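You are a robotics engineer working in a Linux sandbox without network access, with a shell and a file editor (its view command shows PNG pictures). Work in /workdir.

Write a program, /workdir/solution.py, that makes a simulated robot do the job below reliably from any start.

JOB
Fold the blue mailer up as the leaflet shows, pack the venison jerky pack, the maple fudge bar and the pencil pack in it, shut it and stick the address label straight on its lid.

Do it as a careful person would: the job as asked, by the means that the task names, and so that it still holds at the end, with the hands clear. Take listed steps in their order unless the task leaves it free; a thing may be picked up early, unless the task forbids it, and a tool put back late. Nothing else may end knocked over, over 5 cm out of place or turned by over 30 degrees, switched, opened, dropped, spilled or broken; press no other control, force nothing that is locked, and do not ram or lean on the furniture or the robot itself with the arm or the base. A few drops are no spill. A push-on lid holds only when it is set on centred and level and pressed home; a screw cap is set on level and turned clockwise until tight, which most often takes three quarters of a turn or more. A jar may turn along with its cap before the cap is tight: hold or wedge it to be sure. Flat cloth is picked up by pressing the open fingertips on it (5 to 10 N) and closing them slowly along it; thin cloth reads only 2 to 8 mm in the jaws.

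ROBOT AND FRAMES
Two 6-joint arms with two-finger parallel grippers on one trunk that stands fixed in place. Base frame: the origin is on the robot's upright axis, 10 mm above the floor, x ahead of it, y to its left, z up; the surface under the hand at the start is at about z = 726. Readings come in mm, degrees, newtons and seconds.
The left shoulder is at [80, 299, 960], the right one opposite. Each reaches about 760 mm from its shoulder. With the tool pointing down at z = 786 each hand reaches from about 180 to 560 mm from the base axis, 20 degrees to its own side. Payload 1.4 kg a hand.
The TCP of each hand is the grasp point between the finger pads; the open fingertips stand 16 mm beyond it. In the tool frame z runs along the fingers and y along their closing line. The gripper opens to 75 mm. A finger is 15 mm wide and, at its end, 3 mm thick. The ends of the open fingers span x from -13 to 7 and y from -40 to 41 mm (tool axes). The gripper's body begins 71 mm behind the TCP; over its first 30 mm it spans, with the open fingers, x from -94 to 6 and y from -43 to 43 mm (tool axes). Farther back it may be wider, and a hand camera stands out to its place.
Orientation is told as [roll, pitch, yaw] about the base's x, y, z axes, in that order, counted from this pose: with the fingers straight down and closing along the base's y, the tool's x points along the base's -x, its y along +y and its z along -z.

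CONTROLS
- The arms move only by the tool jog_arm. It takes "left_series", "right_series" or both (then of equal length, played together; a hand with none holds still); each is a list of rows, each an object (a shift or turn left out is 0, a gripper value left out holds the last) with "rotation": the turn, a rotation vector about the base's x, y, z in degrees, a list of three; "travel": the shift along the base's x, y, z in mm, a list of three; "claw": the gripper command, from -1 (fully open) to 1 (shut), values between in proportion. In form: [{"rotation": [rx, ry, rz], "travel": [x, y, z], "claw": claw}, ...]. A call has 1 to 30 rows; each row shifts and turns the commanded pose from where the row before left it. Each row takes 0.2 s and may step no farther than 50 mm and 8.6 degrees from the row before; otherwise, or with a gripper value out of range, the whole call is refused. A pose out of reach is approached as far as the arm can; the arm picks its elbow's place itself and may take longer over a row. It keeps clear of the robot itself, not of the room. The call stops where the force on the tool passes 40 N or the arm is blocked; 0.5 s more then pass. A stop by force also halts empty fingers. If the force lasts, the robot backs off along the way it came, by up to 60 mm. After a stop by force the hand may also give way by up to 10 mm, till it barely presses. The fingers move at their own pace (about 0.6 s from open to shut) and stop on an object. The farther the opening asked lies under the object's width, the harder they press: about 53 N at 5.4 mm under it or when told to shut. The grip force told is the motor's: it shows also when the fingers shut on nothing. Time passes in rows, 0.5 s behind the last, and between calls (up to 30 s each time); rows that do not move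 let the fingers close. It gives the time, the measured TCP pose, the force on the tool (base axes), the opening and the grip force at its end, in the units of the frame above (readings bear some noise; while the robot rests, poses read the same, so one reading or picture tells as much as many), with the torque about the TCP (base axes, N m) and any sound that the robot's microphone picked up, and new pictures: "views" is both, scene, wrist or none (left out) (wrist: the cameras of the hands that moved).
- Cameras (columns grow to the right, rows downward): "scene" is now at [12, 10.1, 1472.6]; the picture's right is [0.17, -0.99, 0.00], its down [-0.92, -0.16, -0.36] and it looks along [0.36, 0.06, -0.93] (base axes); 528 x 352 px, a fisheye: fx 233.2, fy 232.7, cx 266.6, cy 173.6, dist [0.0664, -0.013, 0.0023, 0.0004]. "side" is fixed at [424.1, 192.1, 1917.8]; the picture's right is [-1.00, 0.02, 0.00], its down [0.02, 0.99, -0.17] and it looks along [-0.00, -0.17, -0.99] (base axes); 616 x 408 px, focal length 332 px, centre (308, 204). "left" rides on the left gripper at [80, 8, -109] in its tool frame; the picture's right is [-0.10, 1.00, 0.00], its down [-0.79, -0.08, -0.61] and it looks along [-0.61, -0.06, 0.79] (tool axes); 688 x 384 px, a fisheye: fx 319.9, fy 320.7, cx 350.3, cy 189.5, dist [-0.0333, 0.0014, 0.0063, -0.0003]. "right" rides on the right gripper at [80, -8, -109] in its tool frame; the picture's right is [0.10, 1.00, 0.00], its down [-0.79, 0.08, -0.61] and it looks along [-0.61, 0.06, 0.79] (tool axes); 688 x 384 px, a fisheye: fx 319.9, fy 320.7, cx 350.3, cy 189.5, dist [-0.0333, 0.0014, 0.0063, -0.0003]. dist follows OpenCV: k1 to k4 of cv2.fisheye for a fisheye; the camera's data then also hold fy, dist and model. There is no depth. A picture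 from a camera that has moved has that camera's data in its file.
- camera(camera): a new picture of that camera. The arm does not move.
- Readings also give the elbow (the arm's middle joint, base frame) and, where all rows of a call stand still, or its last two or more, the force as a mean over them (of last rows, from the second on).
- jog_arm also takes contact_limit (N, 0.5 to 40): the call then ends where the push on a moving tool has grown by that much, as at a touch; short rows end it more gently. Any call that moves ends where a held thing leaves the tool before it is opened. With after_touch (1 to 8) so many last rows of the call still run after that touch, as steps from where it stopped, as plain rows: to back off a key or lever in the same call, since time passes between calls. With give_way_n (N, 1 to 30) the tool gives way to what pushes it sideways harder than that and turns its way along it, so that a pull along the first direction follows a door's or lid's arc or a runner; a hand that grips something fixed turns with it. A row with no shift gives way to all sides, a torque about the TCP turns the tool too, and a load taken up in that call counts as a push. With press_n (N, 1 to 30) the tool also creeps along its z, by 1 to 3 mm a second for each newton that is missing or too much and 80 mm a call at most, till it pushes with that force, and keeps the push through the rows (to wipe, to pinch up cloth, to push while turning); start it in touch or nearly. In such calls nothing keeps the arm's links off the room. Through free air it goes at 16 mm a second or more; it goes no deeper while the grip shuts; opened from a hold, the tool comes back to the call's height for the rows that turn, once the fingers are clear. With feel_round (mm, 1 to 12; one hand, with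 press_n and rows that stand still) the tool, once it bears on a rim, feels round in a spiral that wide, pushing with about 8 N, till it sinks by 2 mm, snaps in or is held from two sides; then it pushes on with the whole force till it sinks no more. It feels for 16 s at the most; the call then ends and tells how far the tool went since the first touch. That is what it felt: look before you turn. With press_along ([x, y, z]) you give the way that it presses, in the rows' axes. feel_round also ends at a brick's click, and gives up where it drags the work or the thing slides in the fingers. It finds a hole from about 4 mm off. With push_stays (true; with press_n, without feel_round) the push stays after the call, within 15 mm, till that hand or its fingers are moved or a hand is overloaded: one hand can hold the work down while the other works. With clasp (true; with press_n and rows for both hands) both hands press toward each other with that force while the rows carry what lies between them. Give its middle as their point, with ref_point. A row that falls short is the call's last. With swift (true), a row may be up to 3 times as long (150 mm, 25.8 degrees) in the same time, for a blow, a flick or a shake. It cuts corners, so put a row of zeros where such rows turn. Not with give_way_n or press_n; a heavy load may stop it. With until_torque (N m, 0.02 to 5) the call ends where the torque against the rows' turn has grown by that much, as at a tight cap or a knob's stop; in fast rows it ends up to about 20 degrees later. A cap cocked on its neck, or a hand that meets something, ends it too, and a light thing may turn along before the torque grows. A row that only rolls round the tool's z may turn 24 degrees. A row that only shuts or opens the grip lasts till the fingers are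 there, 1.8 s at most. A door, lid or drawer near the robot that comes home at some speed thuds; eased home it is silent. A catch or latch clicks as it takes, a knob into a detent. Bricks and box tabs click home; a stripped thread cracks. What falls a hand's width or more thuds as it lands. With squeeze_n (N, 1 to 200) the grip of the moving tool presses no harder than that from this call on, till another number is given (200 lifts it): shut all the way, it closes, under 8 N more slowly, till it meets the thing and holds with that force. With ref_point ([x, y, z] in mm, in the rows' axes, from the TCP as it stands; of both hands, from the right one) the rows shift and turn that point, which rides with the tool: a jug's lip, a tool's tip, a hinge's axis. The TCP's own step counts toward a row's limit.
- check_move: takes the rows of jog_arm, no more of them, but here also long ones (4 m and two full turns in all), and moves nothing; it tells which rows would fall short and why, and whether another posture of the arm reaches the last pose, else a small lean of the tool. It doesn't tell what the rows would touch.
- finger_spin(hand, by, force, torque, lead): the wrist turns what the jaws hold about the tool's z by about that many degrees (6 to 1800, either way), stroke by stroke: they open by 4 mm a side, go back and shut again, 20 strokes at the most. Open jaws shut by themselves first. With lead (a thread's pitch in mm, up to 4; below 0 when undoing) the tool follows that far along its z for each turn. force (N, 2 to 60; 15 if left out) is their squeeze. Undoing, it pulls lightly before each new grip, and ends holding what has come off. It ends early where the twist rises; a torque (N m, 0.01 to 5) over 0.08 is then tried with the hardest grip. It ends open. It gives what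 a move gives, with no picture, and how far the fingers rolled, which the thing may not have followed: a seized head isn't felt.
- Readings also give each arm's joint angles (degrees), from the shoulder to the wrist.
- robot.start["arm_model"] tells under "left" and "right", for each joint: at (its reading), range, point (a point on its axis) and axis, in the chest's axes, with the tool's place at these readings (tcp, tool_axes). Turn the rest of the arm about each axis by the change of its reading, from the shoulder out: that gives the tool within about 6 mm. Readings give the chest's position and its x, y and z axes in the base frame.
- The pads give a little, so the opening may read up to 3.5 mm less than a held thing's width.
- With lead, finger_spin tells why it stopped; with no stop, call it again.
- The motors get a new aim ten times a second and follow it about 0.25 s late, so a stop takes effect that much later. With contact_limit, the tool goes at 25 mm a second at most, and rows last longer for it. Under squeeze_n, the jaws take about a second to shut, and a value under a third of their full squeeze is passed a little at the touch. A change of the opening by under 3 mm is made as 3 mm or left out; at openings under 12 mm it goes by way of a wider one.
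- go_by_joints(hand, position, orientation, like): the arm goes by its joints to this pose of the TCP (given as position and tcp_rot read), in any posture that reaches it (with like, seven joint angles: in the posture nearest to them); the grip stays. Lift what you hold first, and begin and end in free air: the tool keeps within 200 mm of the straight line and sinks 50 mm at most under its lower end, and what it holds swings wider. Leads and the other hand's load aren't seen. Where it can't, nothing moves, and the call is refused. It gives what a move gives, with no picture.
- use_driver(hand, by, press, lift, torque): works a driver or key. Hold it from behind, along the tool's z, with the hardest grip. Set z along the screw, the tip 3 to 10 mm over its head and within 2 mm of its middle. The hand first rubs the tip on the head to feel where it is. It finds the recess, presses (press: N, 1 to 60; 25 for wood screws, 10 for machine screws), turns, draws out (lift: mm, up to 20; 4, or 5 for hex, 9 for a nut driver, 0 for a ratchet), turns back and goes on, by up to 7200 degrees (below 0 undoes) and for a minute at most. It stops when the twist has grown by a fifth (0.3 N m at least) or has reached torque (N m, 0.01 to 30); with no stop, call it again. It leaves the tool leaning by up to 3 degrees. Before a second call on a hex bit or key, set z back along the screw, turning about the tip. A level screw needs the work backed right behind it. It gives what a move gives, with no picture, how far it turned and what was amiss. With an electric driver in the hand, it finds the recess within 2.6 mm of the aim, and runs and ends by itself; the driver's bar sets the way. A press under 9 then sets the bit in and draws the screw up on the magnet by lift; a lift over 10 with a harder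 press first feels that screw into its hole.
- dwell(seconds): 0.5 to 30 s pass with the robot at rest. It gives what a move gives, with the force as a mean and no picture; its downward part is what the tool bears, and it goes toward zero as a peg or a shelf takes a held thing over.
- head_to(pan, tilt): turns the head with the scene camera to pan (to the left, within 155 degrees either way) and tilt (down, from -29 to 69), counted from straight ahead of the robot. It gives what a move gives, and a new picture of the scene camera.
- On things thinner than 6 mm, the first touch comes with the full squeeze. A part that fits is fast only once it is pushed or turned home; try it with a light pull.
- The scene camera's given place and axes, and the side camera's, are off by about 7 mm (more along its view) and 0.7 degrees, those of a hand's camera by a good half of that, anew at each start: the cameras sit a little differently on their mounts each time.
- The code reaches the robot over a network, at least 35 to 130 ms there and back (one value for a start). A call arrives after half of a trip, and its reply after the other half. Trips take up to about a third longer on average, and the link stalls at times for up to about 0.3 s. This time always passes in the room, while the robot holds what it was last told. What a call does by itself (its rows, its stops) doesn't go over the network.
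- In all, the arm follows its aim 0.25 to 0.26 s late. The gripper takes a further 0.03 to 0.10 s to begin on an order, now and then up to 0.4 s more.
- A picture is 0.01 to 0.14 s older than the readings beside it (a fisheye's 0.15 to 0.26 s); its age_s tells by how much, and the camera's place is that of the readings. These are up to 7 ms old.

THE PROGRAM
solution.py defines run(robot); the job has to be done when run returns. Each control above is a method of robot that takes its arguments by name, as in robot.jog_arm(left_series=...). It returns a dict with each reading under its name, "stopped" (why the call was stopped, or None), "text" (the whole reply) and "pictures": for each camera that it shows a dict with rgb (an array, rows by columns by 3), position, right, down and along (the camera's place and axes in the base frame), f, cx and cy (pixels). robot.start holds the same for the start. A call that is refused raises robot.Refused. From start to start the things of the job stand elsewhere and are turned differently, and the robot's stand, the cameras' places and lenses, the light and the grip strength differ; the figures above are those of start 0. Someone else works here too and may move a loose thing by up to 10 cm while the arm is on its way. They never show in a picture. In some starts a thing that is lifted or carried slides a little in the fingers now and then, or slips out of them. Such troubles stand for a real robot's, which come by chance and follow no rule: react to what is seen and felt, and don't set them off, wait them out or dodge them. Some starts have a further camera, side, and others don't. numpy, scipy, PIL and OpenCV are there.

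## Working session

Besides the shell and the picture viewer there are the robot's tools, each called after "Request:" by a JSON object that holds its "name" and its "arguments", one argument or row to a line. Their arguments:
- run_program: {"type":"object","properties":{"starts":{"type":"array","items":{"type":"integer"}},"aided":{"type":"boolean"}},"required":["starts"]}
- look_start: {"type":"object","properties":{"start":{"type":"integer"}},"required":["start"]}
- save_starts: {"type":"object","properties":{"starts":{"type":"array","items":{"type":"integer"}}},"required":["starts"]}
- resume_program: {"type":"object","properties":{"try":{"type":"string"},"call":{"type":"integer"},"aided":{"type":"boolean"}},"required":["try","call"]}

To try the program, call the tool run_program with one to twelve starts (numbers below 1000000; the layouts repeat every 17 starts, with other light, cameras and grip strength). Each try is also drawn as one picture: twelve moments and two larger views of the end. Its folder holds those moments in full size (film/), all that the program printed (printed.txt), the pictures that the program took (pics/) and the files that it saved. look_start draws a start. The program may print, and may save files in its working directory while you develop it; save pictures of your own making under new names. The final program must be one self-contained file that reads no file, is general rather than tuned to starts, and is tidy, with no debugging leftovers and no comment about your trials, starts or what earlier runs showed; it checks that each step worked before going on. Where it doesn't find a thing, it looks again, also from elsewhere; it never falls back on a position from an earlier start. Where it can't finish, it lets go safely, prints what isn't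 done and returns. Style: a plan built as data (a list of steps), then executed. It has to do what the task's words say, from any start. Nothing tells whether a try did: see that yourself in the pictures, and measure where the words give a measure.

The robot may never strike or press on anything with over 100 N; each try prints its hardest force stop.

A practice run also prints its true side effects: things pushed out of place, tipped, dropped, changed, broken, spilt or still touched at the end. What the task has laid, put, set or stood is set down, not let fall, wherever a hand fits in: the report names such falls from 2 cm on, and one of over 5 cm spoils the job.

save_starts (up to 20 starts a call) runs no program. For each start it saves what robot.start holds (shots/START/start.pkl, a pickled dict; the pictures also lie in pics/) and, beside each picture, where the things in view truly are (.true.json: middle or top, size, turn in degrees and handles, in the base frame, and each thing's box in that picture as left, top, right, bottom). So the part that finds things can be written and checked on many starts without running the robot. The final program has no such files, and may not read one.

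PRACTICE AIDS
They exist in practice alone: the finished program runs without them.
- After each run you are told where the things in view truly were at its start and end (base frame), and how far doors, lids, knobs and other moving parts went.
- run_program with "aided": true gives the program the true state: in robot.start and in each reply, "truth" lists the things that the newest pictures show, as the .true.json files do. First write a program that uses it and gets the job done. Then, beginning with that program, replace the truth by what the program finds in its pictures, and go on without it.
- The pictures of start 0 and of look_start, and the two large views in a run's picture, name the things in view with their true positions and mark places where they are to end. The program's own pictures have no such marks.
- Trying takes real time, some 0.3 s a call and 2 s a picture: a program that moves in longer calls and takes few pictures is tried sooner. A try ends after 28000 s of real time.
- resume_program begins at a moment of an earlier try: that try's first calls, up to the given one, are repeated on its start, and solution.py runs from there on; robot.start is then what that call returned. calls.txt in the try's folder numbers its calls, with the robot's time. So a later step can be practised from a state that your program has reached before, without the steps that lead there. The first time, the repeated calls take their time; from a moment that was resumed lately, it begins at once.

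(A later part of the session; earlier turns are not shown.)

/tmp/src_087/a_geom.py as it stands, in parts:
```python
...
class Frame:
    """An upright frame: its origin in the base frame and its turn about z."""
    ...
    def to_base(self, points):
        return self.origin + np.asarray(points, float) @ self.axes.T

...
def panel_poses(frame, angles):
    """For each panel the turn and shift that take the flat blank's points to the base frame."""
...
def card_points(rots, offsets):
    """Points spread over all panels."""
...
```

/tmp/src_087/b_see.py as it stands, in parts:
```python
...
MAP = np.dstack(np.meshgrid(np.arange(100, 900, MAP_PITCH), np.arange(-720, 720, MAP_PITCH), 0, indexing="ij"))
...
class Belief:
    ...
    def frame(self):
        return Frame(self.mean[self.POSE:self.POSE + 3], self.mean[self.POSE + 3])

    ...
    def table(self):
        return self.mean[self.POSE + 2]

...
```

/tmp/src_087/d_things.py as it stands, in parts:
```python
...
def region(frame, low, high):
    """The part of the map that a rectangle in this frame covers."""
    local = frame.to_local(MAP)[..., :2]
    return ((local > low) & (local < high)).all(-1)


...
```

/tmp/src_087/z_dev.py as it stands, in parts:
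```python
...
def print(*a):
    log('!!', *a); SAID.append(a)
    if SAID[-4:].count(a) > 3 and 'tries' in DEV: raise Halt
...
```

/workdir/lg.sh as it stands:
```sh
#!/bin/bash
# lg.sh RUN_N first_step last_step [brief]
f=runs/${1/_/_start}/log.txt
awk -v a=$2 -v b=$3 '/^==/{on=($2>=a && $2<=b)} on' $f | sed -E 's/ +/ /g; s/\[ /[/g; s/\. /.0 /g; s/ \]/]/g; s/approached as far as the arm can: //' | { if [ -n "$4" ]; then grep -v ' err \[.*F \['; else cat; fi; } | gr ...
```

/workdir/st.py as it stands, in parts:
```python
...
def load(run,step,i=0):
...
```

```bash
cd /workdir && ./lg.sh 088_2011 13 14 | head -90
```

```text
== 13 pack the venison jerky pack call 289 t568
 spare 93 lying 100
 291 spot venis l [-2.9 6.0 -0.1]
 292 t574 l [6.3 0.0 34.6] err [1.1 0.0 1.0] F [0.2 0.1 1.6] g 68.0
 293 spot venis l [-2.8 4.3 -0.4]
 294 t576 l [0.2 -0.3 4.1] err [0.2 -0.3 0.1] F [4.9 0.6 1.2] g 68.0
 295 veni[484, 373, 743] y-4 t0
 295 t579 l [-392.0 105.7 7.8] err [-0.4 1.0 -0.2] F [-0.1 -1.4 1.3] g 45.5
 296 t580 l [-392.0 105.7 7.8] err [-0.4 1.0 -0.2] F [0.8 -0.7 0.9] g 45.5
 297 veni[473, 372, 743] y-4 t0 ['stopped in row 7 (left hand): the held thing left the tool; the commanded pose is now the measured one']
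 298 t583 l [19.5 0.7 112.2] err [0.4 0.7 -0.1] F [4.5 0.8 -1.1] g 23.2
!! pack the venison jerky pack: the left hand does not hold the venison jerky pack
 300 t589 l [-18.7 -16.2 131.0] err [2.6 1.9 1.5] F [-2.8 -0.7 1.5] g 0.0
 307 inspect 0.95 [367.0 -14.0 730.9 -91.3] err [-1.0 0.0 -1.1 -0.3] fit 0.95
== 13 pack the venison jerky pack call 307 t596
 spare 93 lying 100
 309 spot venis l [-0.9 5.5 0.4]
 310 t602 l [8.4 -2.8 32.7] err [3.2 -2.8 -0.8] F [0.4 0.5 1.6] g 68.5
 311 spot venis l [-1.7 5.0 -0.0]
 312 t604 l [1.5 -1.7 4.3] err [1.5 -1.7 0.3] F [3.5 0.4 0.9] g 68.5
 313 veni[474, 377, 743] y-3 t0
 313 t606 l [-395.6 96.4 7.7] err [-1.8 0.2 -0.3] F [-0.1 0.4 -1.0] g 45.4
 314 t607 l [-395.6 96.4 7.7] err [-1.8 0.2 -0.3] F [-0.2 0.7 0.6] g 45.4
 315 veni[452, 375, 851] y-3 t0
 315 t609 l [20.8 -0.5 112.7] err [1.7 -0.5 0.4] F [-0.7 0.9 -2.0] g 45.4
 316 veni[347, 10, 862] y-91 t13
 318 peek [365.3 -15.8 730.9 -91.4] err [-2.7 -1.8 -1.1 -0.4] fit 0.94
 319 veni[376, -14, 746] y-91 t11
 319 t618 l [-0.0 7.2 12.9] err [-0.0 0.2 1.5] F [0.3 1.0 3.8] g 45.6
 320 veni[375, -14, 742] y-91 t0 blue[367, -14, 733] y-91 t0
 320 t620 l [0.1 8.1 13.4] err [0.1 1.1 2.0] F [-0.6 0.7 0.1] g 55.4
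 321 blue[366, -14, 733] y-91 t0
 321 t622 l [-14.8 -13.4 115.7] err [3.8 1.6 0.7] F [3.0 5.0 -0.7] g 55.6
 327 inspect 0.95 [365.0 -14.5 730.9 -91.3] err [-1.0 -0.5 -1.1 -0.3] fit 0.95
== 14 pack the maple fudge bar call 327 t629
 spare 92 lying 100
 329 spot maple l [-3.5 6.7 -0.1]
 330 t634 l [6.8 0.2 34.7] err [1.6 0.2 1.2] F [1.5 0.7 1.3] g 63.4
 331 spot maple l [-3.0 5.0 -0.4]
 332 t636 l [0.8 0.6 4.5] err [0.8 0.6 0.5] F [5.1 2.1 0.7] g 63.4
 333 mapl[493, 451, 743] y-7 t0
 333 t640 l [-470.9 113.4 7.8] err [0.8 0.3 -0.2] F [0.6 0.8 1.7] g 41.2
 334 t640 l [-470.9 113.4 7.8] err [0.8 0.3 -0.2] F [-0.1 0.8 1.5] g 41.2
 335 mapl[473, 456, 853] y-6 t0
 335 t642 l [19.8 -3.3 114.3] err [0.7 -3.3 2.0] F [-2.5 -0.7 -3.0] g 41.2
 336 mapl[230, -42, 739] y-137 t0 veni[376, -14, 742] y-91 t0 blue[367, -14, 733] y-91 t0 ['stopped in row 27 (left hand): the held thing left the tool; the com
!! pack the maple fudge bar: the left hand does not hold the maple fudge bar
 338 t654 l [-18.3 -10.7 128.7] err [0.3 4.1 -1.4] F [-3.0 -2.7 -0.4] g 0.0
 345 inspect 0.95 [365.7 -14.0 730.9 -91.2] err [-1.3 0.0 -1.1 -0.2] fit 0.96
== 14 pack the maple fudge bar call 345 t661
 spare 92 lying 101
 347 spot maple l None
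 350 spot venis s [0.1 0.4 1.2]
 350 spot maple s [8.9 5.0 8.4]
 350 spot penci s [0.5 -1.6 1.5]
 350 spot addre s [0.8 0.7 -1.3]
!! pack the maple fudge bar: the maple fudge bar is not where it was
 351 t674 l [-541.6 -136.4 207.5] err [-0.3 0.6 -1.7] F [-3.1 2.5 0.1] g 0.0
 352 t675 r [518.9 -114.4 210.0] err [0.4 0.6 0.9] F [-2.4 -1.6 -1.4] g 0.0
 358 inspect 0.95 [365.7 -14.3 730.9 -91.2] err [-1.3 -0.3 -1.1 -0.2] fit 0.96
== 14 pack the maple fudge bar call 358 t686
 spare 93 lying 100
 360 spot maple r [-0.3 0.9 0.1]
 361 t691 r [-5.1 -5.0 39.3] err [0.1 0.1 1.2] F [-0.3 -0.6 2.3] g 63.8
 362 spot maple r [-2.2 3.8 0.0]
 363 fw=91 ["right hand out of reach, row 5 (row 5: the arm would meet the robot's body; short by 7.0 mm and 0.0 degrees)"]
 364 ["right hand out of reach, row 1 (row 1: the arm would meet the robot's body; short by 14.0 mm and 0.0 degrees)"]
 364 t693 r [3.9 -13.9 25.4] err [3.9 -13.9 16.4] F [-8.1 4.0 23.0] g 63.2
!! pack the maple fudge bar: something is in the right hand's way
 365 ["right hand out of reach, row 1 (row 1: the arm would meet the robot's body; short by 12.0 mm and 0.0 degrees)"]
 366 veni[381, -15, 742] y-91 t0 blue[373, -15, 733] y-90 t0 ["right hand out of reach, row 1 (row 1: the arm would meet the robot's body; short by 11.0 mm and 
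 367 ["right hand out of reach, row 1 (row 1: the arm would meet the robot's body; short by 10.0 mm and 0.0 degrees)"]
 367 t696 r [34.3 -122.4 28.6] err [4.8 13.0 15.6] F [0.6 -6.9 21.5] g 74.3
 368 t699 r [48.3 247.4 831.2] err [2.3 4.7 1.7] F [-1.7 0.7 -2.7] g 75.0
!! settle right 371 [-3.8 3.2 -1.7]
 376 inspect 0.94 [371.4 -14.3 730.9 -90.2] err [-1.6 0.7 -1.1 -0.2] fit 0.95
== 14 pack the maple fudge bar call 376 t707
 spare 93 lying 98
 378 spot maple r [0.0 1.1 -0.0]
 379 t712 r [-7.8 -4.5 38.8] err [-2.6 0.6 0.8] F [-2.5 -0.7 0.7] g 63.4
 380 spot maple r [-2.0 3.8 -0.2]
 381 veni[382, -15, 742] y-91 t0 ["right hand out of reach, row 5 (row 5: the arm would meet the robot's body; short by 6.0 mm and 0.0 degrees)"]
 382 ["right hand out of reach, row 1 (row 1: the arm would meet the robot's body; short by 13.0 mm and 0.0 degrees)"]
 382 t714 r [5.9 -13.3 21.4] err [5.9 -13.3 12.4] F [-5.3 0.8 7.9] g 63.2
!! pack the maple fudge bar: something is in the right hand's way
 383 ["right hand out of reach, row 1 (row 1: the arm would meet the robot's body; short by 12.0 mm and 0.0 degrees)"]
 384 veni[385, -16, 742] y-90 t0 blue[377, -16, 733] y-89 t0 ["right hand out of reach, row 1 (row 1: the arm would meet the robot's body; short by 12.0 mm and 
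 385 ["right hand out of reach, row 1 (row 1: the arm would meet the robot's body; short by 12.0 mm and 0.0 degrees)"]
 385 t717 r [30.8 -127.6 25.9] err [3.9 13.7 12.9] F [0.8 -2.9 7.8] g 74.8
 386 t720 r [44.2 244.7 830.4] err [-0.6 1.0 3.6] F [-0.5 -0.1 -2.5] g 75.0
```

```bash
cd /workdir && sed -n 232,312p src/f_plan.py; ./lg.sh 088_2000 13 15 | head -70
```

```text
            go(at_wall(LEFT, 95, 35, pace=20)), grip([LEFT], 200, (5, 13), "the left wall"),
            go(at_wall(LEFT, 103, 37, 14), at_wall(RIGHT, 255, 50), at_wall(RIGHT, 215, 50, pace=15),
               [at_wall(RIGHT, 220, 48), at_wall(LEFT, 95, 35, 0, rows=12)], Aim(LEFT, push=down(15))),
            *roll_wall(RIGHT), leave_wall(LEFT)]


def press_tabs(side, job):
    return [fly(at_wall(side, 93, 105, 0, 40, point=TIP)), peek(side), go(at_wall(side, 88, 16, pace=15)),
            seat_tabs(side), leave_wall(side)]


def nearer_hand(frame):
    return LEFT if frame.origin[1] > 0 else RIGHT


def approach(thing, aim, frame, nearest):
    """Come near a thing, and find it anew on the way."""
    return [fly(backed(aim, 120), frame=frame), sight(aim.side, thing),
            go(backed(aim, nearest), pause(aim.side, 0.4), frame=frame), sight(aim.side, thing)]


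def slide(pack, start, distance, job):
    """Put the fingertips down on a pack or behind it, and slide it sideways."""
    frame = job.places[pack]
    aim, _ = job.easiest([Aim(nearer_hand(frame), np.array(start), rot_z(flip) @ hold_rot(0, lean), 55, CORNER)
                          for lean in (10, 25, 35, 45) for flip in (0, 180)], frame, 40)
    slid = aim._replace(at=aim.at + [0, distance, 0])
    return [fly(aim._replace(at=aim.at + 40 * UP), frame=frame), sight(aim.side, pack),
            go(aim._replace(pace=8), slid._replace(pace=6), slid._replace(at=slid.at + [0, -distance / 3, 40]), frame=frame),
            look_for(pack)]


def lay_in(pack, aim, job):
    """Put the pack on the stack, with the wrist leaning away from the open lid."""
    side, (_, width, height) = aim.side, pack.size
    level = CARD + height * len(job.facts.intersection(PACKS))
    laid = Aim(side, np.array([0, 7, level + aim.at[2] + 5]),
               hold_rot(side * 90, 12, side * np.arcsin(abs(aim.rot[0, 2])) / RAD), point=TIP)
    return [fly(backed(laid, 125 - level), load=[(x, 0, 12, 24) for x in (-40, 0, 40)]),
            holds(side, (width - 8, width + 8), f"the {pack.name}"), peek(-side, HEAD),
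            go(backed(laid, 15, pace=15), laid._replace(pace=4)), release(Aim(side, jaws=width + 9, rows=4)),
            go(backed(laid, 20, pace=8), backed(laid, 110 - level))]


def pack_in(pack, job):
    if job.taken:
        return lay_in(*job.taken, job)
    if pack not in job.places:
        return [look_for(pack)]
    frame, width = job.places[pack], pack.size[1]
    side = nearer_hand(frame)
    aim, spare = job.easiest(
        [Aim(side, (4 + abs(front) / 2) * UP, rot_z(flip) @ hold_rot(side * 90, front, side * along), width + 22, TIP)
         for front in (0, 5, -5, 10, -10) for along in (10, 20) for flip in (0, 180)], frame)
    toward = np.sign(frame.to_local(shoulder(side))[1])
    far = spare < 6 and norm((frame.origin - shoulder(side))[:2]) > 520
    for other in [other for other in PACKS if other != pack and other in job.places and other not in job.facts]:
        half = np.divide(other.size, 2)
        u, v, _ = frame.to_local(job.places[other].to_base(lattice(-half, half, 8))).T
        if (crowding := v[(abs(u) < 18) & (abs(v) < width / 2 + 15)]).size:
            return slide(pack, [0, 0, 9], -35 * np.sign(crowding.mean()), job)
        if far and np.any((abs(u) < 60) & (abs(v - 65 * toward) < 45)):
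            return pack_in(other, job)
    if far:
        return slide(pack, [0, -toward * (width / 2 + 12), 7], 70 * toward, job)
    return [*approach(pack, aim, frame, 30), go(backed(aim, 25, rows=2), aim._replace(pace=7), frame=frame),
            arrived(side, -UP, 5), take(pack, aim, 6, (width - 8, width + 8)),
            go(backed(aim, 25, jaws=0, pace=7), backed(aim, 110, jaws=0), frame=frame),
            *lay_in(pack, aim, job)]


def is_packed(pack, job):
    """Note the packs that show inside the box; the next one laid in will hide them."""
    inside = region(job.belief.frame, [-86, -55], [86, 55])
    for some, view in itertools.product(PACKS, job.views):
        colour, shown = view.from_above(pack_colour(view, some), job.belief.table + 30)
        if (colour * shown * inside).sum() * MAP_PITCH ** 2 > 0.3 * some.size[0] * some.size[1]:
            job.facts.add(some)
    return pack in job.facts


== 13 pack the venison jerky pack call 319 t638
 spare 92 lying 87
 321 spot venis l [-4.9 2.8 -0.6]
 322 t648 l [-4.6 0.6 31.9] err [0.6 0.6 -1.7] F [-0.9 0.1 2.1] g 68.4
 323 spot venis l [-5.4 4.1 -0.4]
 324 t650 l [-0.9 0.4 2.6] err [-0.9 0.4 -1.4] F [0.4 -0.9 1.7] g 68.4
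 325 t653 l [-317.1 -59.5 6.6] err [1.3 -0.4 -1.4] F [0.8 -0.1 1.4] g 45.5
 326 t654 l [-317.1 -59.5 6.6] err [1.3 -0.4 -1.4] F [0.8 -0.5 1.6] g 45.5
 327 veni[429, 401, 847] y-109 t0
 327 t656 l [-18.6 1.0 110.8] err [0.5 1.0 -1.6] F [-0.1 -0.0 -1.9] g 45.5
 328 veni[407, 117, 860] y78 t12
 330 peek [418.6 94.4 725.3 -102.4] err [-3.4 0.4 -1.7 0.6] riw 90/87 fit 0.92
 331 veni[429, 91, 743] y78 t12 blue[423, 94, 729] y-103 t0
 331 t666 l [1.2 7.5 11.3] err [1.2 0.5 -0.1] F [-2.1 -2.1 1.5] g 45.5
 332 veni[430, 91, 738] y78 t0 blue[423, 94, 728] y-103 t0
 332 t667 l [1.9 8.5 11.5] err [1.9 1.5 0.1] F [-0.7 0.1 1.0] g 55.4
 333 blue[422, 94, 728] y-102 t0 l=-2
 333 t669 l [-16.6 -14.5 115.8] err [2.1 0.6 0.7] F [1.5 1.5 -2.0] g 55.4
 339 inspect 0.89 [418.9 94.1 725.3 -102.5] err [-3.1 0.1 -1.7 -0.5] riw 90/87 fit 0.13
== 14 pack the maple fudge bar call 339 t675
 spare 93 lying 87
 341 spot maple l [-5.7 1.2 -0.1]
 342 t684 l [-5.5 1.9 33.2] err [-0.3 1.9 -0.3] F [-0.8 0.4 1.1] g 64.1
 343 spot maple l [-6.0 3.5 -0.2]
 344 t686 l [0.5 1.9 3.6] err [0.5 1.9 -0.4] F [-3.0 3.7 1.2] g 64.1
 345 mapl[511, 386, 739] y-111 t0
 345 t688 l [-306.6 20.9 6.3] err [-1.6 -1.1 -1.7] F [0.7 -0.9 -1.4] g 40.9
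 346 t689 l [-306.6 20.9 6.3] err [-1.6 -1.1 -1.7] F [0.2 -0.5 0.1] g 40.9
 347 mapl[503, 370, 847] y-111 t0
 347 t691 l [-18.3 0.6 111.0] err [0.8 0.6 -1.4] F [-0.3 2.5 -2.7] g 40.9
 348 mapl[411, 114, 859] y77 t12
 350 peek [417.6 94.7 725.3 -102.0] err [-4.4 0.7 -1.7 -0.0] riw 90/87 fit 0.94
 351 mapl[429, 92, 759] y78 t12 blue[422, 94, 729] y-102 t0
 351 t701 l [1.2 8.1 27.3] err [1.2 1.1 -0.1] F [-1.7 -3.4 0.8] g 40.9
 352 mapl[430, 92, 754] y78 t0 blue[422, 94, 728] y-102 t0
 352 t703 l [1.3 8.3 27.5] err [1.3 1.3 0.1] F [0.0 0.4 0.8] g 50.8
 353 t705 l [-13.8 -11.3 116.9] err [2.1 0.5 1.3] F [1.1 2.7 -0.7] g 50.8
 359 inspect 0.89 [418.7 93.6 725.3 -102.5] err [-3.3 -0.4 -1.7 -0.5] riw 90/87 fit 0.08
== 15 pack the pencil pack call 359 t710
 spare 80 lying 88
 361 spot penci l [-4.9 0.9 -0.5]
 362 mapl[430, 95, 766] y78 t7 veni[430, 93, 750] y78 t7 blue[422, 95, 740] y-103 t7
 362 t719 l [-16.1 -5.6 44.4] err [-5.9 -5.6 12.2] F [8.2 0.1 20.1] g 68.6
 363 spot penci l [-7.2 -2.2 -0.8]
 364 mapl[421, 97, 782] y72 t35 veni[415, 81, 775] y72 t35 blue[398, 55, 784] y-108 t35 llw=2
 364 t721 l [-0.9 -4.3 6.0] err [-0.9 -4.3 2.0] F [-0.3 -0.7 2.6] g 68.6
 365 penc[589, 356, 739] y-113 t0 mapl[410, 66, 754] y71 t0 veni[407, 58, 738] y72 t0 blue[389, 33, 728] y-109 t0 l=0
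 365 t724 l [-295.0 104.5 7.5] err [-1.8 3.2 -0.5] F [-0.1 2.1 1.0] g 45.2
 366 t725 l [-295.0 104.5 7.5] err [-1.8 3.2 -0.5] F [-0.2 2.3 1.0] g 45.2
 367 penc[571, 322, 842] y-113 t1
 367 t727 l [-37.1 -2.1 107.5] err [0.6 -2.1 0.1] F [2.9 -7.6 -1.1] g 45.2
 368 penc[416, 125, 854] y77 t12
 370 peek [418.7 93.6 725.3 -102.5] err [29.7 60.6 -1.7 6.5] riw 90/87 fit 0.30
!! pack the pencil pack: the mailer is not where it was
 371 t735 r [319.3 40.4 190.3] err [1.3 1.7 0.3] F [-1.4 3.0 0.1] g 0.0
 372 penc[392, 258, 918] y104 t5
 377 penc[392, 413, 919] y105 t5
 377 inspect 1.00 [399.2 87.4 725.3 -108.5] err [10.2 54.4 -1.7 0.5] fw 97/89 riw 90/87 fit 0.05
!! pack the pencil pack: the mailer does not look as it should
 378 penc[392, 413, 919] y105 t4
 378 t744 r [303.0 85.7 193.0] err [2.0 -4.1 3.0] F [-0.3 1.3 -1.1] g 0.0
 379 penc[373, 252, 916] y104 t5
 384 penc[374, 408, 914] y104 t4
 384 inspect 1.00 [390.9 42.5 725.3 -108.8] err [1.9 9.5 -1.7 0.2] lfe 84/90 lbe 81/90 low 98/90 rbe 108/90 row 80/90 riw 90/87 fit 0.14
!! pack the pencil pack: the mailer does not look as it should
 385 penc[375, 408, 914] y104 t4
 385 t752 r [266.1 65.1 189.3] err [-1.3 -3.0 -0.7] F [-0.2 1.7 -0.7] g 0.0
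 386 penc[366, 205, 916] y104 t5
 391 penc[367, 361, 914] y105 t5
 391 inspect 0.70 [386.0 32.8 725.3 -108.5] err [-3.0 -0.2 -1.7 0.5] lfe 75/90 lbe 84/90 rbe 111/90 riw 90/87 fit 0.14
```

```bash
cd /workdir && for s in 2001 2007; do echo "#### $s"; grep -n -E "trea\[|drag to|^== |spare" runs/088_start$s/log.txt | sed -E 's/ +/ /g' | sed -E 's/(mapl|penc|veni|addr)\[[^]]*\] y-?[0-9]+ t[0-9]+ ?//g' | cut -c1-150 | head -62; done
```

```text
#### 2001
1:== 0 find the blank and learn the arms' errors call 0 t0
9:== 1 lift the front wall's edge call 64 t97
10: drag to [ 344.7 -107.8 736.6] -135 bow [0 0 0]
23: drag to [348.5 74.8 736.6] -56 bow [-40 0 0]
32: 95 trea[437, 277, 742] y-17 t0
36: drag to [298.4 -95.4 736.6] -118 bow [ 0. -16.7 0. ]
48: drag to [352.3 60.6 736.6] -53 bow [-40 40 0]
57: 127 trea[436, 321, 742] y-27 t0
61: drag to [332.9 114. 736.6] -71 bow [ 0 40 0]
70: 142 trea[449, 364, 742] y-35 t0
74: spare -43 lying 17
82:== 1 lift the front wall's edge call 151 t290
83: drag to [340.8 103.8 736.6] -65 bow [-30.2 0. 0. ]
92: 166 trea[445, 371, 742] y-38 t0
96: drag to [339. 113.1 736.6] -67 bow [0. 0. 0.]
106: 182 trea[444, 389, 742] y-42 t0
110: spare 22 lying 19
123:== 2 fold the front wall up call 195 t392
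124: drag to [346.5 82.1 736.6] -59 bow [-10. 0. 0.]
133: 210 trea[437, 397, 742] y-46 t0
137: spare 26 lying 11
153:== 3 fold the right front ear in call 229 t464
154: spare 45 lying 10
173:== 4 fold the left front ear in call 250 t507
174: drag to [289.5 89. 736.6] -106 bow [-28.2 28.2 0. ]
186: 266 trea[445, 402, 742] y-47 t0
190: drag to [287. 82.9 736.6] -102 bow [0. 0. 0.]
200: 281 trea[448, 403, 742] y-46 t0
204: drag to [290.3 92.3 736.6] -106 bow [9.4 0. 0. ]
213: 296 trea[456, 408, 742] y-45 t0
217: drag to [290.4 91.7 736.6] -106 bow [8.1 0. 0. ]
226: 311 trea[461, 410, 742] y-45 t0
230: spare -1 lying 40
250:== 5 lift the right back ear's edge call 332 t667
251: spare 17 lying 42
263:== 6 fold the right back ear in call 344 t695
264: spare 22 lying 41
279:== 7 lift the left back ear's edge call 362 t728
280: spare 49 lying 41
292:== 8 fold the left back ear in call 374 t755
293: spare 52 lying 41
310:== 9 fold the back wall and the left wall call 392 t789
311: drag to [341.1 149.4 736.6] -84 bow [ 0. 24.5 0. ]
322: 408 trea[471, 426, 742] y-50 t0
326: drag to [343.5 132.3 736.6] -82 bow [-7.6 7.6 0. ]
336: 423 trea[473, 429, 742] y-50 t0
340: spare 13 lying 17
354: drag to [355.5 132.4 736.6] -91H bow [0. 0. 0.]
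355: spare 26 lying 76
392: 461 trea[521, 457, 742] y-52 t0
396:== 11 fold the right wall call 461 t932
397: spare 8 lying 200
426:== 13 pack the venison jerky pack call 485 t989
427: spare 86 lying 198
437:== 13 pack the venison jerky pack call 496 t1005
438: spare 100 lying 201
449:== 13 pack the venison jerky pack call 508 t1033
450: spare 100 lying 201
461:== 13 pack the venison jerky pack call 520 t1060
462: spare 100 lying 201
473:== 13 pack the venison jerky pack call 532 t1088
474: spare 100 lying 202
#### 2007
1:== 0 find the blank and learn the arms' errors call 0 t0
9:== 1 lift the front wall's edge call 64 t98
10: spare 8 lying 67
23:== 2 fold the front wall up call 77 t130
24: spare 12 lying 68
41:== 3 fold the right front ear in call 96 t170
42: drag to [359.9 -8.4 733.2] -91 bow [0. 0. 0.]
53: 112 trea[349, 367, 739] y-158 t0
57: drag to [366.1 -13.2 733.2] -92 bow [0. 0. 0.]
66: 127 trea[344, 373, 739] y-160 t0
70: spare 7 lying 28
89:== 4 fold the left front ear in call 148 t282
90: spare 39 lying 28
110:== 5 lift the right back ear's edge call 169 t325
111: spare 72 lying 29
123:== 6 fold the right back ear in call 181 t353
124: spare 100 lying 28
139:== 7 lift the left back ear's edge call 199 t386
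140: spare 59 lying 28
149: 211 trea[343, 374, 739] y-160 t0
153:== 8 fold the left back ear in call 211 t414
154: spare 97 lying 27
171:== 9 fold the back wall and the left wall call 229 t448
172: spare 48 lying 27
186: spare 28 lying 109
235:== 11 fold the right wall call 269 t534
236: drag to [411.7 -35.8 733.2] -100 bow [0. 0. 0.]
247: spare 24 lying 96
277:== 13 pack the venison jerky pack call 305 t617
278: spare 83 lying 193
286:== 13 pack the venison jerky pack call 315 t634
287: spare 83 lying 192
308:== 14 pack the maple fudge bar call 335 t666
309: spare 83 lying 194
317:== 14 pack the maple fudge bar call 345 t683
318: spare 83 lying 194
338:== 15 pack the pencil pack call 365 t715
339: spare 81 lying 194
351:== 15 pack the pencil pack call 378 t742
352: spare 81 lying 194
372:== 16 lead the lid's wings into the box call 398 t773
373: drag to [423.1 -4.1 733.2] -90 bow [0. 0. 0.]
389: spare 25 lying 224
418:== 17 crease the tuck flap call 434 t854
419: spare 39 lying 222
434:== 18 bend the tuck flap farther call 451 t884
435: spare 52 lying 222
448:== 19 tuck the flap in call 468 t918
449: spare 50 lying 221
469:== 21 stick the address label on the lid call 488 t962
470: spare 13 lying 224
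485:== 21 stick the address label on the lid call 504 t991
486: spare 11 lying 224
```

```bash
cd /workdir && sed -n 41,70p runs/088_start2007/log.txt | sed -E 's/ +/ /g' | cut -c1-200; echo; sed -n 9,62p runs/088_start2001/log.txt | sed -E 's/ +/ /g' | sed -E 's/(mapl|penc|veni|addr)\[[^]]*\] y-?[0-9]+ t[0-9]+ ?//g' | cut -c1-160; cat st.py
```

```text
== 3 fold the right front ear in call 96 t170
 drag to [359.9 -8.4 733.2] -91 bow [0. 0. 0.]
 100 peek [ 379.8 -13.4 733.2 -140.9] err [-2.2 1.6 -1.8 0.1] fit 0.96
 101 t187 l [-149.9 0. 7.5] err [ 0.1 0. -0.5] F [-1.3 1.4 0.4] g 0.0
 101 t187 r [151.1 0.3 7.6] err [ 1.1 0.3 -0.4] F [ 1.9 -0.2 2.1] g 0.0
 102 penc[409, 283, 746] y-153 t0 mapl[370, 353, 746] y-151 t0 veni[332, 423, 746] y-149 t0 blue[364, -14, 736] y-116 t0
 103 penc[379, 291, 746] y-160 t0 mapl[349, 366, 746] y-158 t0 veni[319, 440, 746] y-156 t0 blue[349, -12, 736] y-110 t0
 103 t196 l [ -77.8 -135.5 1.8] err [-12.6 11.6 -6.2] F [-0.3 -0.2 6.7] g 0.0
 103 t196 r [104.9 139.3 -1.2] err [10.4 0.4 -9.2] F [-4.5 6.3 9.6] g 0.0
 104 penc[379, 292, 746] y-160 t0 mapl[349, 367, 746] y-158 t0 veni[319, 441, 746] y-156 t0 blue[352, -12, 736] y-109 t0 fw=81
 104 t197 l [ -68.6 -146.1 44. ] err [-3.4 1. -9. ] F [-1.2 3.2 -2.2] g 0.0
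 104 t197 r [ 93.3 141.1 34.1] err [ -1.2 2.2 -18.9] F [ 0.8 1.3 -1.5] g 0.0
 112 trea[349, 367, 739] y-158 t0
 112 t206 l [-321.3 -28.7 189.7] err [-1.3 1.3 -0.3] F [ 0.8 -3.1 -0.8] g 0.0
 112 t206 r [320.6 -32.3 190.8] err [ 0.6 -2.3 0.8] F [-1.4 -3.7 -1.2] g 0.0
 112 inspect 0.94 [ 349.9 -10.2 733.2 -109.2] err [-2.1 1.8 -1.8 -0.2] fit 0.89
 drag to [366.1 -13.2 733.2] -92 bow [0. 0. 0.]
 116 peek [ 349.5 -10.2 733.2 -109.3] err [-2.5 1.8 -1.8 -0.3] fit 0.85
 117 t222 l [-149.2 -0.2 6.9] err [ 0.8 -0.2 -1.1] F [-0.2 -1. 2.6] g 0.0
 117 t222 r [150.5 -1.1 7.3] err [ 0.5 -1.1 -0.7] F [ 0.6 -0.2 2.3] g 0.0
 118 penc[372, 297, 746] y-162 t0 mapl[344, 372, 746] y-160 t0 veni[316, 447, 746] y-158 t0 blue[362, -20, 736] y-98 t0
 118 t228 l [-142.8 -26.1 1.1] err [ 0.8 7. -6.9] F [ 0.6 -2. 5.1] g 0.0
 118 t228 r [136.6 90.3 0.7] err [-1.3 -1.6 -7.3] F [-0.2 3. 9.3] g 0.0
 119 t229 l [-145. -32.7 44.6] err [-1.4 0.4 -8.4] F [ 0.8 0.9 -3.3] g 0.0
 119 t229 r [136.8 90.6 41.4] err [ -1. -1.3 -11.6] F [ 0.8 0.3 -2.4] g 0.0
 127 trea[344, 373, 739] y-160 t0
 127 t239 l [-321.4 -32.8 190.7] err [-1.4 -2.8 0.7] F [ 1.3 -4. -2.5] g 0.0
 127 t239 r [318.1 -30.2 190.4] err [-1.9 -0.2 0.4] F [ 0.3 -1.6 1.2] g 0.0
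 127 inspect 0.95 [360. -18.8 733.2 -97.8] err [-2. 1.2 -1.8 0.2] fit 0.97
 spare 7 lying 28

== 1 lift the front wall's edge call 64 t97
 drag to [ 344.7 -107.8 736.6] -135 bow [0 0 0]
 68 peek [ 260.2 -180.4 736.6 -83.5] err [-1.8 -0.4 -1.4 0.5] fit 0.85
 69 t117 l [-151.8 -0.9 8.2] err [-1.8 -0.9 0.2] F [-2.3 -0.6 1.4] g 0.0
 69 t117 r [150.7 -0.7 7. ] err [ 0.7 -0.7 -1. ] F [-0.6 -1.4 2.2] g 0.0
 70 blue[283, -148, 739] y-101 t0
 71 blue[281, -131, 739] y-104 t0
 71 t126 l [-167.2 193.3 -1.5] err [-2.1 -2.6 -9.5] F [3.4 3.2 5.4] g 0.0
 71 t126 r [ 80.3 -26.9 2.1] err [ 0.9 -3.7 -5.9] F [-1. -2.3 1.7] g 0.0
 72 t127 l [-164.9 196.1 41.7] err [ 0.2 0.1 -11.3] F [-0.1 -0.1 -1.8] g 0.0
 72 t127 r [ 80.3 -22.2 46. ] err [ 0.9 1. -7. ] F [-0.8 0.8 -2.3] g 0.0
 80 t135 l [-319.8 -31.2 191.4] err [ 0.2 -1.2 1.4] F [1.3 3.5 0.9] g 0.0
 80 t135 r [320.8 -31.8 187.8] err [ 0.8 -1.8 -2.2] F [-2.2 -3.7 -1.2] g 0.0
 80 inspect 0.97 [ 279.9 -131.4 736.6 -104.1] err [-1.1 -0.4 -1.4 -0.1] fit 0.99
 drag to [348.5 74.8 736.6] -56 bow [-40 0 0]
 84 peek [ 280. -130.5 736.6 -104. ] err [-1. 0.5 -1.4 0. ] fit 0.90
 85 t155 l [-150.6 -0.3 8.5] err [-0.6 -0.3 0.5] F [-0. -1.1 0.6] g 0.0
 85 t155 r [149.4 0. 8.8] err [-0.6 0. 0.8] F [ 0.8 -1.5 2.8] g 0.0
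 86 blue[271, -75, 739] y-93 t0
 86 t161 l [-211.4 -71.5 2.5] err [ 7.2 12. -5.5] F [-0.5 -0.5 7.5] g 0.0
 86 t161 r [64.7 17.7 1. ] err [ 0.1 -2.4 -7. ] F [-5.7 2.1 13.5] g 0.0
 87 t162 l [-219.8 -83.8 45.3] err [-1.2 -0.3 -7.7] F [ 0.1 0.8 -2.4] g 0.0
 87 t162 r [62.9 20. 42.2] err [ -1.7 -0.1 -10.8] F [-0.3 1.1 -2. ] g 0.0
 95 trea[437, 277, 742] y-17 t0
 95 t170 l [-321.8 -32.8 186.5] err [-1.8 -2.8 -3.5] F [-0.2 3.3 -0.7] g 0.0
 95 t170 r [322. -31.3 191.1] err [ 2. -1.3 1.1] F [-1.6 -2.8 -1.4] g 0.0
 95 inspect 0.96 [269.7 -75. 736.6 -93.3] err [-1.3 0. -1.4 -0.3] fit 0.99
 drag to [298.4 -95.4 736.6] -118 bow [ 0. -16.7 0. ]
 99 peek [269.8 -74.5 736.6 -93.3] err [-1.2 0.5 -1.4 -0.3] fit 0.91
 100 t188 l [-150. -0.8 9.4] err [ 0. -0.8 1.4] F [-0.4 -0.4 1.6] g 0.0
 100 t188 r [115.5 24.5 6.7] err [ 0.5 -0.5 -1.3] F [ 0.5 -0.6 1.3] g 0.0
 101 blue[285, -94, 739] y-109 t0
 102 t195 l [-107.9 136.5 -0.3] err [ 3.2 0.8 -8.3] F [3. 5.2 6.9] g 0.0
 102 t195 r [136.2 3.3 2.7] err [ 1.3 0.7 -5.3] F [ 0.8 -3.2 1.4] g 0.0
 103 t196 l [-109. 135. 37.9] err [ 2.1 -0.7 -15.1] F [ 0.4 0.8 -0.6] g 0.0
 103 t196 r [136.5 2.7 46.9] err [ 1.6 -0. -6.1] F [ 0.3 0.4 -2.3] g 0.0
 111 t204 l [-323.4 -30.9 189.3] err [-3.4 -0.9 -0.7] F [0. 3.8 0.9] g 0.0
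 111 t204 r [322.5 -31.1 192.3] err [ 2.5 -1.1 2.3] F [-2.8 -2.5 -1.6] g 0.0
 111 inspect 0.97 [ 283.9 -94.5 736.6 -108.7] err [-1.1 -0.5 -1.4 0.3] fit 0.95
 drag to [352.3 60.6 736.6] -53 bow [-40 40 0]
 115 peek [ 283.5 -93.5 736.6 -108.7] err [-1.5 0.5 -1.4 0.3] fit 0.89
 116 t224 l [-149.3 -1.1 8.1] err [ 0.7 -1.1 0.1] F [ 0. -0.1 0.7] g 0.0
 116 t224 r [150.6 -1.3 8. ] err [ 0.6 -1.3 -0. ] F [-0.9 -0.6 1.9] g 0.0
 117 blue[274, -27, 739] y-98 t0
 118 t231 l [-228.1 -92.1 2.5] err [ 4.9 11.9 -5.5] F [-1.2 -0.1 4.1] g 0.0
 118 t231 r [46.3 11. 1.9] err [ 1.7 -2.7 -6.1] F [-4.9 1.3 13. ] g 0.0
 119 t232 l [-233.3 -102.8 45.2] err [-0.4 1.1 -7.8] F [ 0.2 -0. -2.1] g 0.0
 119 t232 r [46.4 12.9 43.3] err [ 1.8 -0.8 -9.7] F [-1.1 -0.1 -3.1] g 0.0
 127 trea[436, 321, 742] y-27 t0
 127 t240 l [-318.9 -30.9 190.4] err [ 1.1 -0.9 0.4] F [ 1.2 -3.4 -1.6] g 0.0
 127 t240 r [319.5 -32.3 190.9] err [-0.5 -2.3 0.9] F [-0.2 -4.1 -1.4] g 0.0
 127 inspect 0.97 [272.6 -26.6 736.6 -98.4] err [-1.4 0.4 -1.4 -0.4] fit 0.99
 drag to [332.9 114. 736.6] -71 bow [ 0 40 0]
 131 peek [272.3 -25.1 736.6 -98.4] err [-1.7 1.9 -1.4 -0.4] fit 0.90
"""offline job from a saved state"""
import runpy,glob,pickle,numpy as np,os
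G={}; exec(compile(open('/workdir/solution.py').read(),'/workdir/solution.py','exec'),G); G['log']=print; G['print']=print; globals().update({k:v for k,v in G.items() if k[:2]!='__'})
def load(run,step,i=0):
    f=sorted(glob.glob(f'/workdir/runs/{run.replace("_","_start")}/state_{step:02d}_*.pkl'))[i]
    J=G['_Job']; job=J.__new__(J); job.belief=Belief(None); job.arms={s:Arm.__new__(Arm) for s in SIDES}; job.views=None
    restore(job,pickle.load(open(f,'rb')))
    def play(rows,**k):
        for row in rows:
            for s,r in row.items(): a=job.arms[s]; a.wanted=r; a.reading=r.reading; a.pose=forward(s,r.reading)[:2]; a.opening=r.jaws; job.trace.append((s,r.reading,a.pose[0]))
    job.play=play; job.trace=[]; job.peek=job.sight=job.holds=lambda *a:None
    return job
def why(job,acts,frame=None):
    F=frame or job.belief.frame; print(' frame',F.origin,round(F.yaw))
    for side, shapes, tcps, rots, balls, owners in Needs(acts).hands:
        b=placed(balls,F.origin,F.axes); q,m=inverse(side,F.to_base(tcps),F.axes@rots); c=job.clutter.distance(b[:,:3])-b[:,3]; g=body_gaps(b); L=np.array([job.belief.leeway(side,*x) for x in zip(q,shapes)])
        print('  ',side,'margin',round(m.min()),np.int32(q[m.argmin()]),'clutter',round(c.min()),np.int32(balls[c.argmin()]),'body',round(g.min()),np.int32(balls[g.argmin()]),'leeway',L.min(0))
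def dry(k,step,i=0):
    os.system(f'rm -f /workdir/runs/dry_start0; ln -s /tmp/dry/{k} /workdir/runs/dry_start0'); j=load('dry_0',step,i); os.remove('/workdir/runs/dry_start0'); return j
```

```bash
cd /workdir && cat > plan_pic.py <<'EOF'
from st import *
def draw(job, frames=(), extra=()):
    S=0.8; img=np.full((int(900*S),int(1400*S),3),255,np.uint8)
    px=lambda P: np.int32(np.stack([(700-np.asarray(P)[...,1])*S,(850-np.asarray(P)[...,0])*S],-1))
    for P,h in zip(MAP.reshape(-1,3),job.clutter.heights.ravel()):
        if h: cv2.circle(img,tuple(px(P).tolist()),3,(200,200,200) if h<50 else (150,150,150),-1)
    for n,t in job.T.items():
        if 'mailer' not in n and 'size' in t and 'centre' in t and 'yaw' in t:
            F=Frame(t['centre'],t['yaw']); a,b=np.array(t['size'][:2])/2
            cv2.polylines(img,[px(F.to_base(np.array([[a,b,0],[-a,b,0],[-a,-b,0],[a,-b,0]])))],True,(0,0,255),1)
    for i,F in enumerate(frames):
        c=[(255,0,0),(0,160,0),(0,140,255),(200,0,200),(0,0,0)][i%5]
        for P in px(card_points(*panel_poses(F,job.belief.mean[88:]))): cv2.circle(img,tuple(P.tolist()),1,c,-1)
    cv2.polylines(img,[px(job.table[:,0])],True,(0,0,0),1)
    return img
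if __name__=='__main__':
    a=load('088_2007',3); b=load('088_2001',1)
    print(a.T['treat tray'], a.belief.frame.origin, a.belief.frame.yaw)
    A=draw(a,[a.belief.frame,Frame([364,-14,733],-116),Frame([360,-8,733],-91)])
    B=draw(b,[Frame([280,-131,736],-104),Frame([271,-75,736],-93)])
    cv2.imwrite('v/a.png',np.vstack([A,B]))
EOF
python3 plan_pic.py; grep -n "class Clutter" -A32 src/*.py | cut -d- -f3- | cut -c1-170
```

```text
{'name': 'treat tray', 'centre': [410.0, 317.0, 739.0], 'size': [160.0, 260.0, 9.0], 'yaw': -144.0, 'tilt': 0, 'foot_top_z': [734.0, 743.0]} [380.8 -13.9 733.2] -140.81070234664227
src/c_move.py:33:class Clutter:
    """The things on the table, given as a map of their heights."""

    def __init__(self, heights, table):
        self.heights, self.corner, self.pitch = heights, MAP[0, 0] + [0, 0, table], 2 * MAP_PITCH
        solid = heights[::2, ::2, None] > np.arange(0, 400, self.pitch)
        self.field = np.full(solid.shape, 400.0)
        if solid.any():
            self.field = self.pitch * (distance_transform_edt(~solid) - distance_transform_edt(solid) + solid)

    def distance(self, points):
        """Negative inside a thing."""
        return map_coordinates(self.field, (points - self.corner).T / self.pitch, order=1, mode="nearest")


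class Arm:
    """What one arm was last asked to do, and the commands that make it do so."""

    def __init__(self, side, reply):
        self.side = side
        self.jaws = reply[NAME[side] + "_grip_width"]
        self.read(reply)
        self.wanted = Row(self.reading, NO_PUSH, self.jaws, TIP)
        self.lead = np.zeros(6)
        self.sent = self.pose
        self.adrift = False  # whether the robot's commanded pose may differ from the one sent

    def read(self, reply):
        self.pose = read_pose(reply, self.side)
        self.reading = inverse(self.side, *self.pose)[0]
        self.opening = reply[NAME[self.side] + "_grip_width"]
        self.force = np.array(reply[NAME[self.side] + "_ft_force"])
        self.torque = np.array(reply[NAME[self.side] + "_ft_torque"])
```

View /workdir/v/a.png

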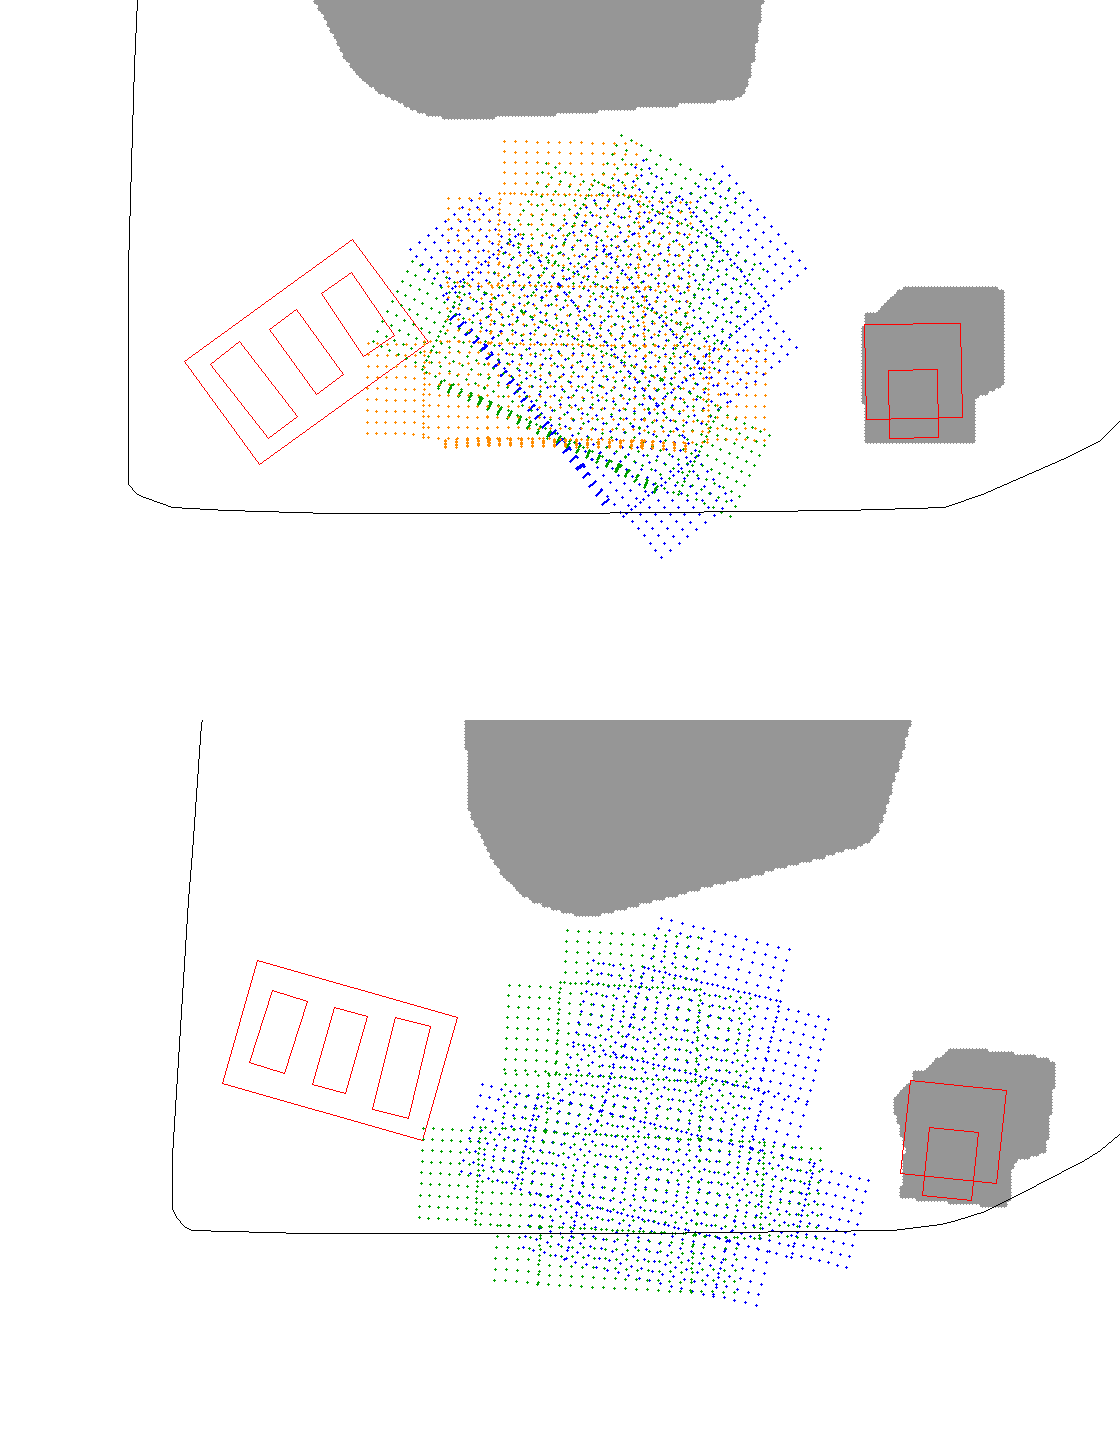

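```bash
cd /workdir && cat > tray_chk.py <<'EOF'
from st import *
import sys
for d in sorted(glob.glob('runs/08[2348]_start*')):
    r=d[5:].replace('_start','_')
    try: j=load(r,1)
    except Exception as e: print(r,'ERR',e); continue
    t=j.T['treat tray']; m=region(Frame(t['centre'],t['yaw']),[-80,-130],[80,130])
    print(r,'%.2f'%((j.clutter.heights>0)[m].mean()), '%.2f'%(((j.clutter.heights==20)&~m).sum()/m.sum()),end=' | ')
EOF
python3 tray_chk.py; ls runs/088_start2007/p0[56]*_s.pkl runs/088_start2001/p0[56]*_s.pkl; grep -n "class View" -A75 src/b_see.py | cut -d- -f2- | cut -c1-170; ls *.py | tr '\n' ' '; ls shots | wc -l
```

```text
082_55 0.00 0.00 | 082_56 0.99 0.06 | 082_57 0.99 0.05 | 082_58 0.98 0.05 | 082_59 0.99 0.07 | 082_60 0.99 0.06 | 082_61 0.98 0.05 | 082_62 1.00 0.05 | 082_63 0.99 0.08 | 082_67 0.99 0.07 | 083_68 0.98 0.05 | 083_69 0.99 0.05 | 083_70 0.99 0.08 | 083_71 0.98 0.05 | 083_80 0.99 0.04 | 083_81 0.99 0.08 | 083_82 0.99 0.03 | 083_83 0.99 0.04 | 083_84 0.98 0.06 | 083_97 1.00 0.20 | 084_1004 0.98 0.07 | 084_1005 0.99 0.03 | 084_1007 0.99 0.06 | 084_1009 0.98 0.04 | 084_1010 0.98 0.08 | 084_1011 1.00 0.06 | 084_1012 0.00 0.00 | 084_1013 0.99 0.04 | 084_1015 0.99 0.04 | 084_1016 0.00 0.00 | 084_1018 0.98 0.05 | 084_1019 0.99 0.04 | 088_2000 1.00 0.39 | 088_2001 0.00 0.00 | 088_2002 0.98 0.04 | 088_2003 1.00 0.07 | 088_2005 1.00 0.05 | 088_2006 0.98 0.08 | 088_2007 0.00 0.00 | 088_2008 0.99 0.02 | 088_2009 0.98 0.05 | 088_2011 0.99 0.08 | 088_2012 0.99 0.06 | 088_2029 0.99 0.03 | runs/088_start2001/p058_s.pkl
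runs/088_start2001/p062_s.pkl
runs/088_start2007/p058_s.pkl
runs/088_start2007/p062_s.pkl
14:class View:
    """One picture, with the camera's place as far as it is known."""

    def __init__(self, side, picture, reading=None, push=None, cast=1.0):
        self.side, self.picture, self.reading, self.push = side, picture, reading, push
        gains = np.array([cast, 1, 1 / cast])
        self.rgb = cv2.GaussianBlur(np.float32(np.minimum(picture["rgb"] * gains, 255 * gains.min())), (0, 0), 0.6)
        red, blue = self.rgb[..., 0], self.rgb[..., 2]
        self.contrast = blue - red
        self.blueness = self.contrast / (blue + red + 20)
        self.focal = np.array([picture["f"], picture.get("fy", picture["f"])])
        self.centre = np.array([picture["cx"], picture["cy"]])
        self.lens = np.r_[picture["dist"][::-1], 1]
        self.wobble = np.zeros(6)
        self.eye, self.axes = given_pose(picture)

    def project(self, points):
        local = (points - self.eye) @ self.axes
        radius = norm(local[..., :2]) + 1e-9
        angle = np.minimum(np.arctan2(radius, local[..., 2]), 1.6)
        return self.centre + self.focal * local[..., :2] * (angle * np.polyval(self.lens, angle ** 2) / radius)[..., None]

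    def rays(self, pixels):
        flat = (pixels - self.centre) / self.focal
        table = np.linspace(0, 1.6, 200)
        angle = np.interp(norm(flat), table * np.polyval(self.lens, table ** 2), table)[..., None]
        return np.concatenate([unit(flat) * np.sin(angle), np.cos(angle)], axis=-1) @ self.axes.T

    def on_level(self, pixels, z):
        rays = self.rays(pixels)
        return self.eye + rays * (z - self.eye[2]) / np.minimum(rays[..., 2:], -1e-3)

    def sample(self, image, pixels):
        return map_coordinates(image, [pixels[..., 1], pixels[..., 0]], order=1, mode="nearest")

    def mask_robot(self, balls):
        """Mark the pixels that show the room and not the robot, and of those the card's."""
        rows, columns = self.contrast.shape
        pixels = np.dstack(np.meshgrid(np.arange(1.5, columns, 4), np.arange(1.5, rows, 4)))
        rays = self.rays(pixels)
        centres = balls[:, :3] - self.eye
        far = norm(centres) > balls[:, 3] + 30
        cones = np.sqrt(1 - (balls[far, 3] / norm(centres[far])) ** 2)
        clear = (rays @ unit(centres[far]).T < cones).all(-1) & (norm(pixels - self.centre) < columns / 2)
        if self.eye[2] > PLATE[1, 2]:
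            clear &= self.on_level(pixels, PLATE[1, 2])[..., 0] > PLATE[1, 0] + 10
        self.clear = np.kron(cv2.erode(np.uint8(clear), np.ones((3, 3))), np.ones((4, 4))) > 0
        _, patches, stats, _ = cv2.connectedComponentsWithStats(np.uint8(self.blueness > 0.19))
        areas = np.r_[0, stats[1:, cv2.CC_STAT_AREA]]
        self.card = (areas > areas.max() / 12)[patches] & self.clear

    def shows(self, points):
        pixels = self.project(points)
        framed = ((pixels > 5) & (pixels < np.array(self.clear.shape[::-1]) - 6)).all(-1)
        return framed & (self.sample(np.uint8(self.clear), pixels) > 0)

    def colour_cast(self):
        """The gain of red over blue that gives the card its usual colour."""
        blue = self.blueness[self.card]
        return float(np.exp(np.arctanh(np.median(blue)) - np.arctanh(0.33))) if len(blue) > 2000 else 1.0

    def from_above(self, image, z):
        """The image as a map of the level z, and where the map is valid."""
        points = MAP + [0, 0, z]
        return cv2.remap(image, np.float32(self.project(points)), None, cv2.INTER_LINEAR), self.shows(points)

    def outline_mask(self, rots, offsets):
        mask = np.zeros(self.contrast.shape, np.uint8)
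        for panel, rot, offset in zip(PANELS.values(), rots, offsets):
            corners = self.project(offset + panel.outline @ rot[:, :2].T)
            cv2.fillPoly(mask, [np.int32(corners * 16)], 1, shift=4)
        return mask > 0

    def expected_blue(self, rots, offsets):
        covered = np.zeros(self.contrast.shape, np.uint8)
        for part, corners in COVERS.items():
clut.py dry.py ed.py fake.py fit0.py fit1.py fit2.py fit3.py fitc.py fitc0.py fitk.py hand.py kin.py lab.py lay.py mk.py mont.py plan_pic.py reach.py show.py sl.py sm.py solution.py sr.py st.py t0.py t1.py t2.py t3.py t4.py t5.py t6.py t7.py t8.py t9.py t9b.py tp.py tp2.py tq.py tray_chk.py v_.py vis0.py zoom.py 17
```

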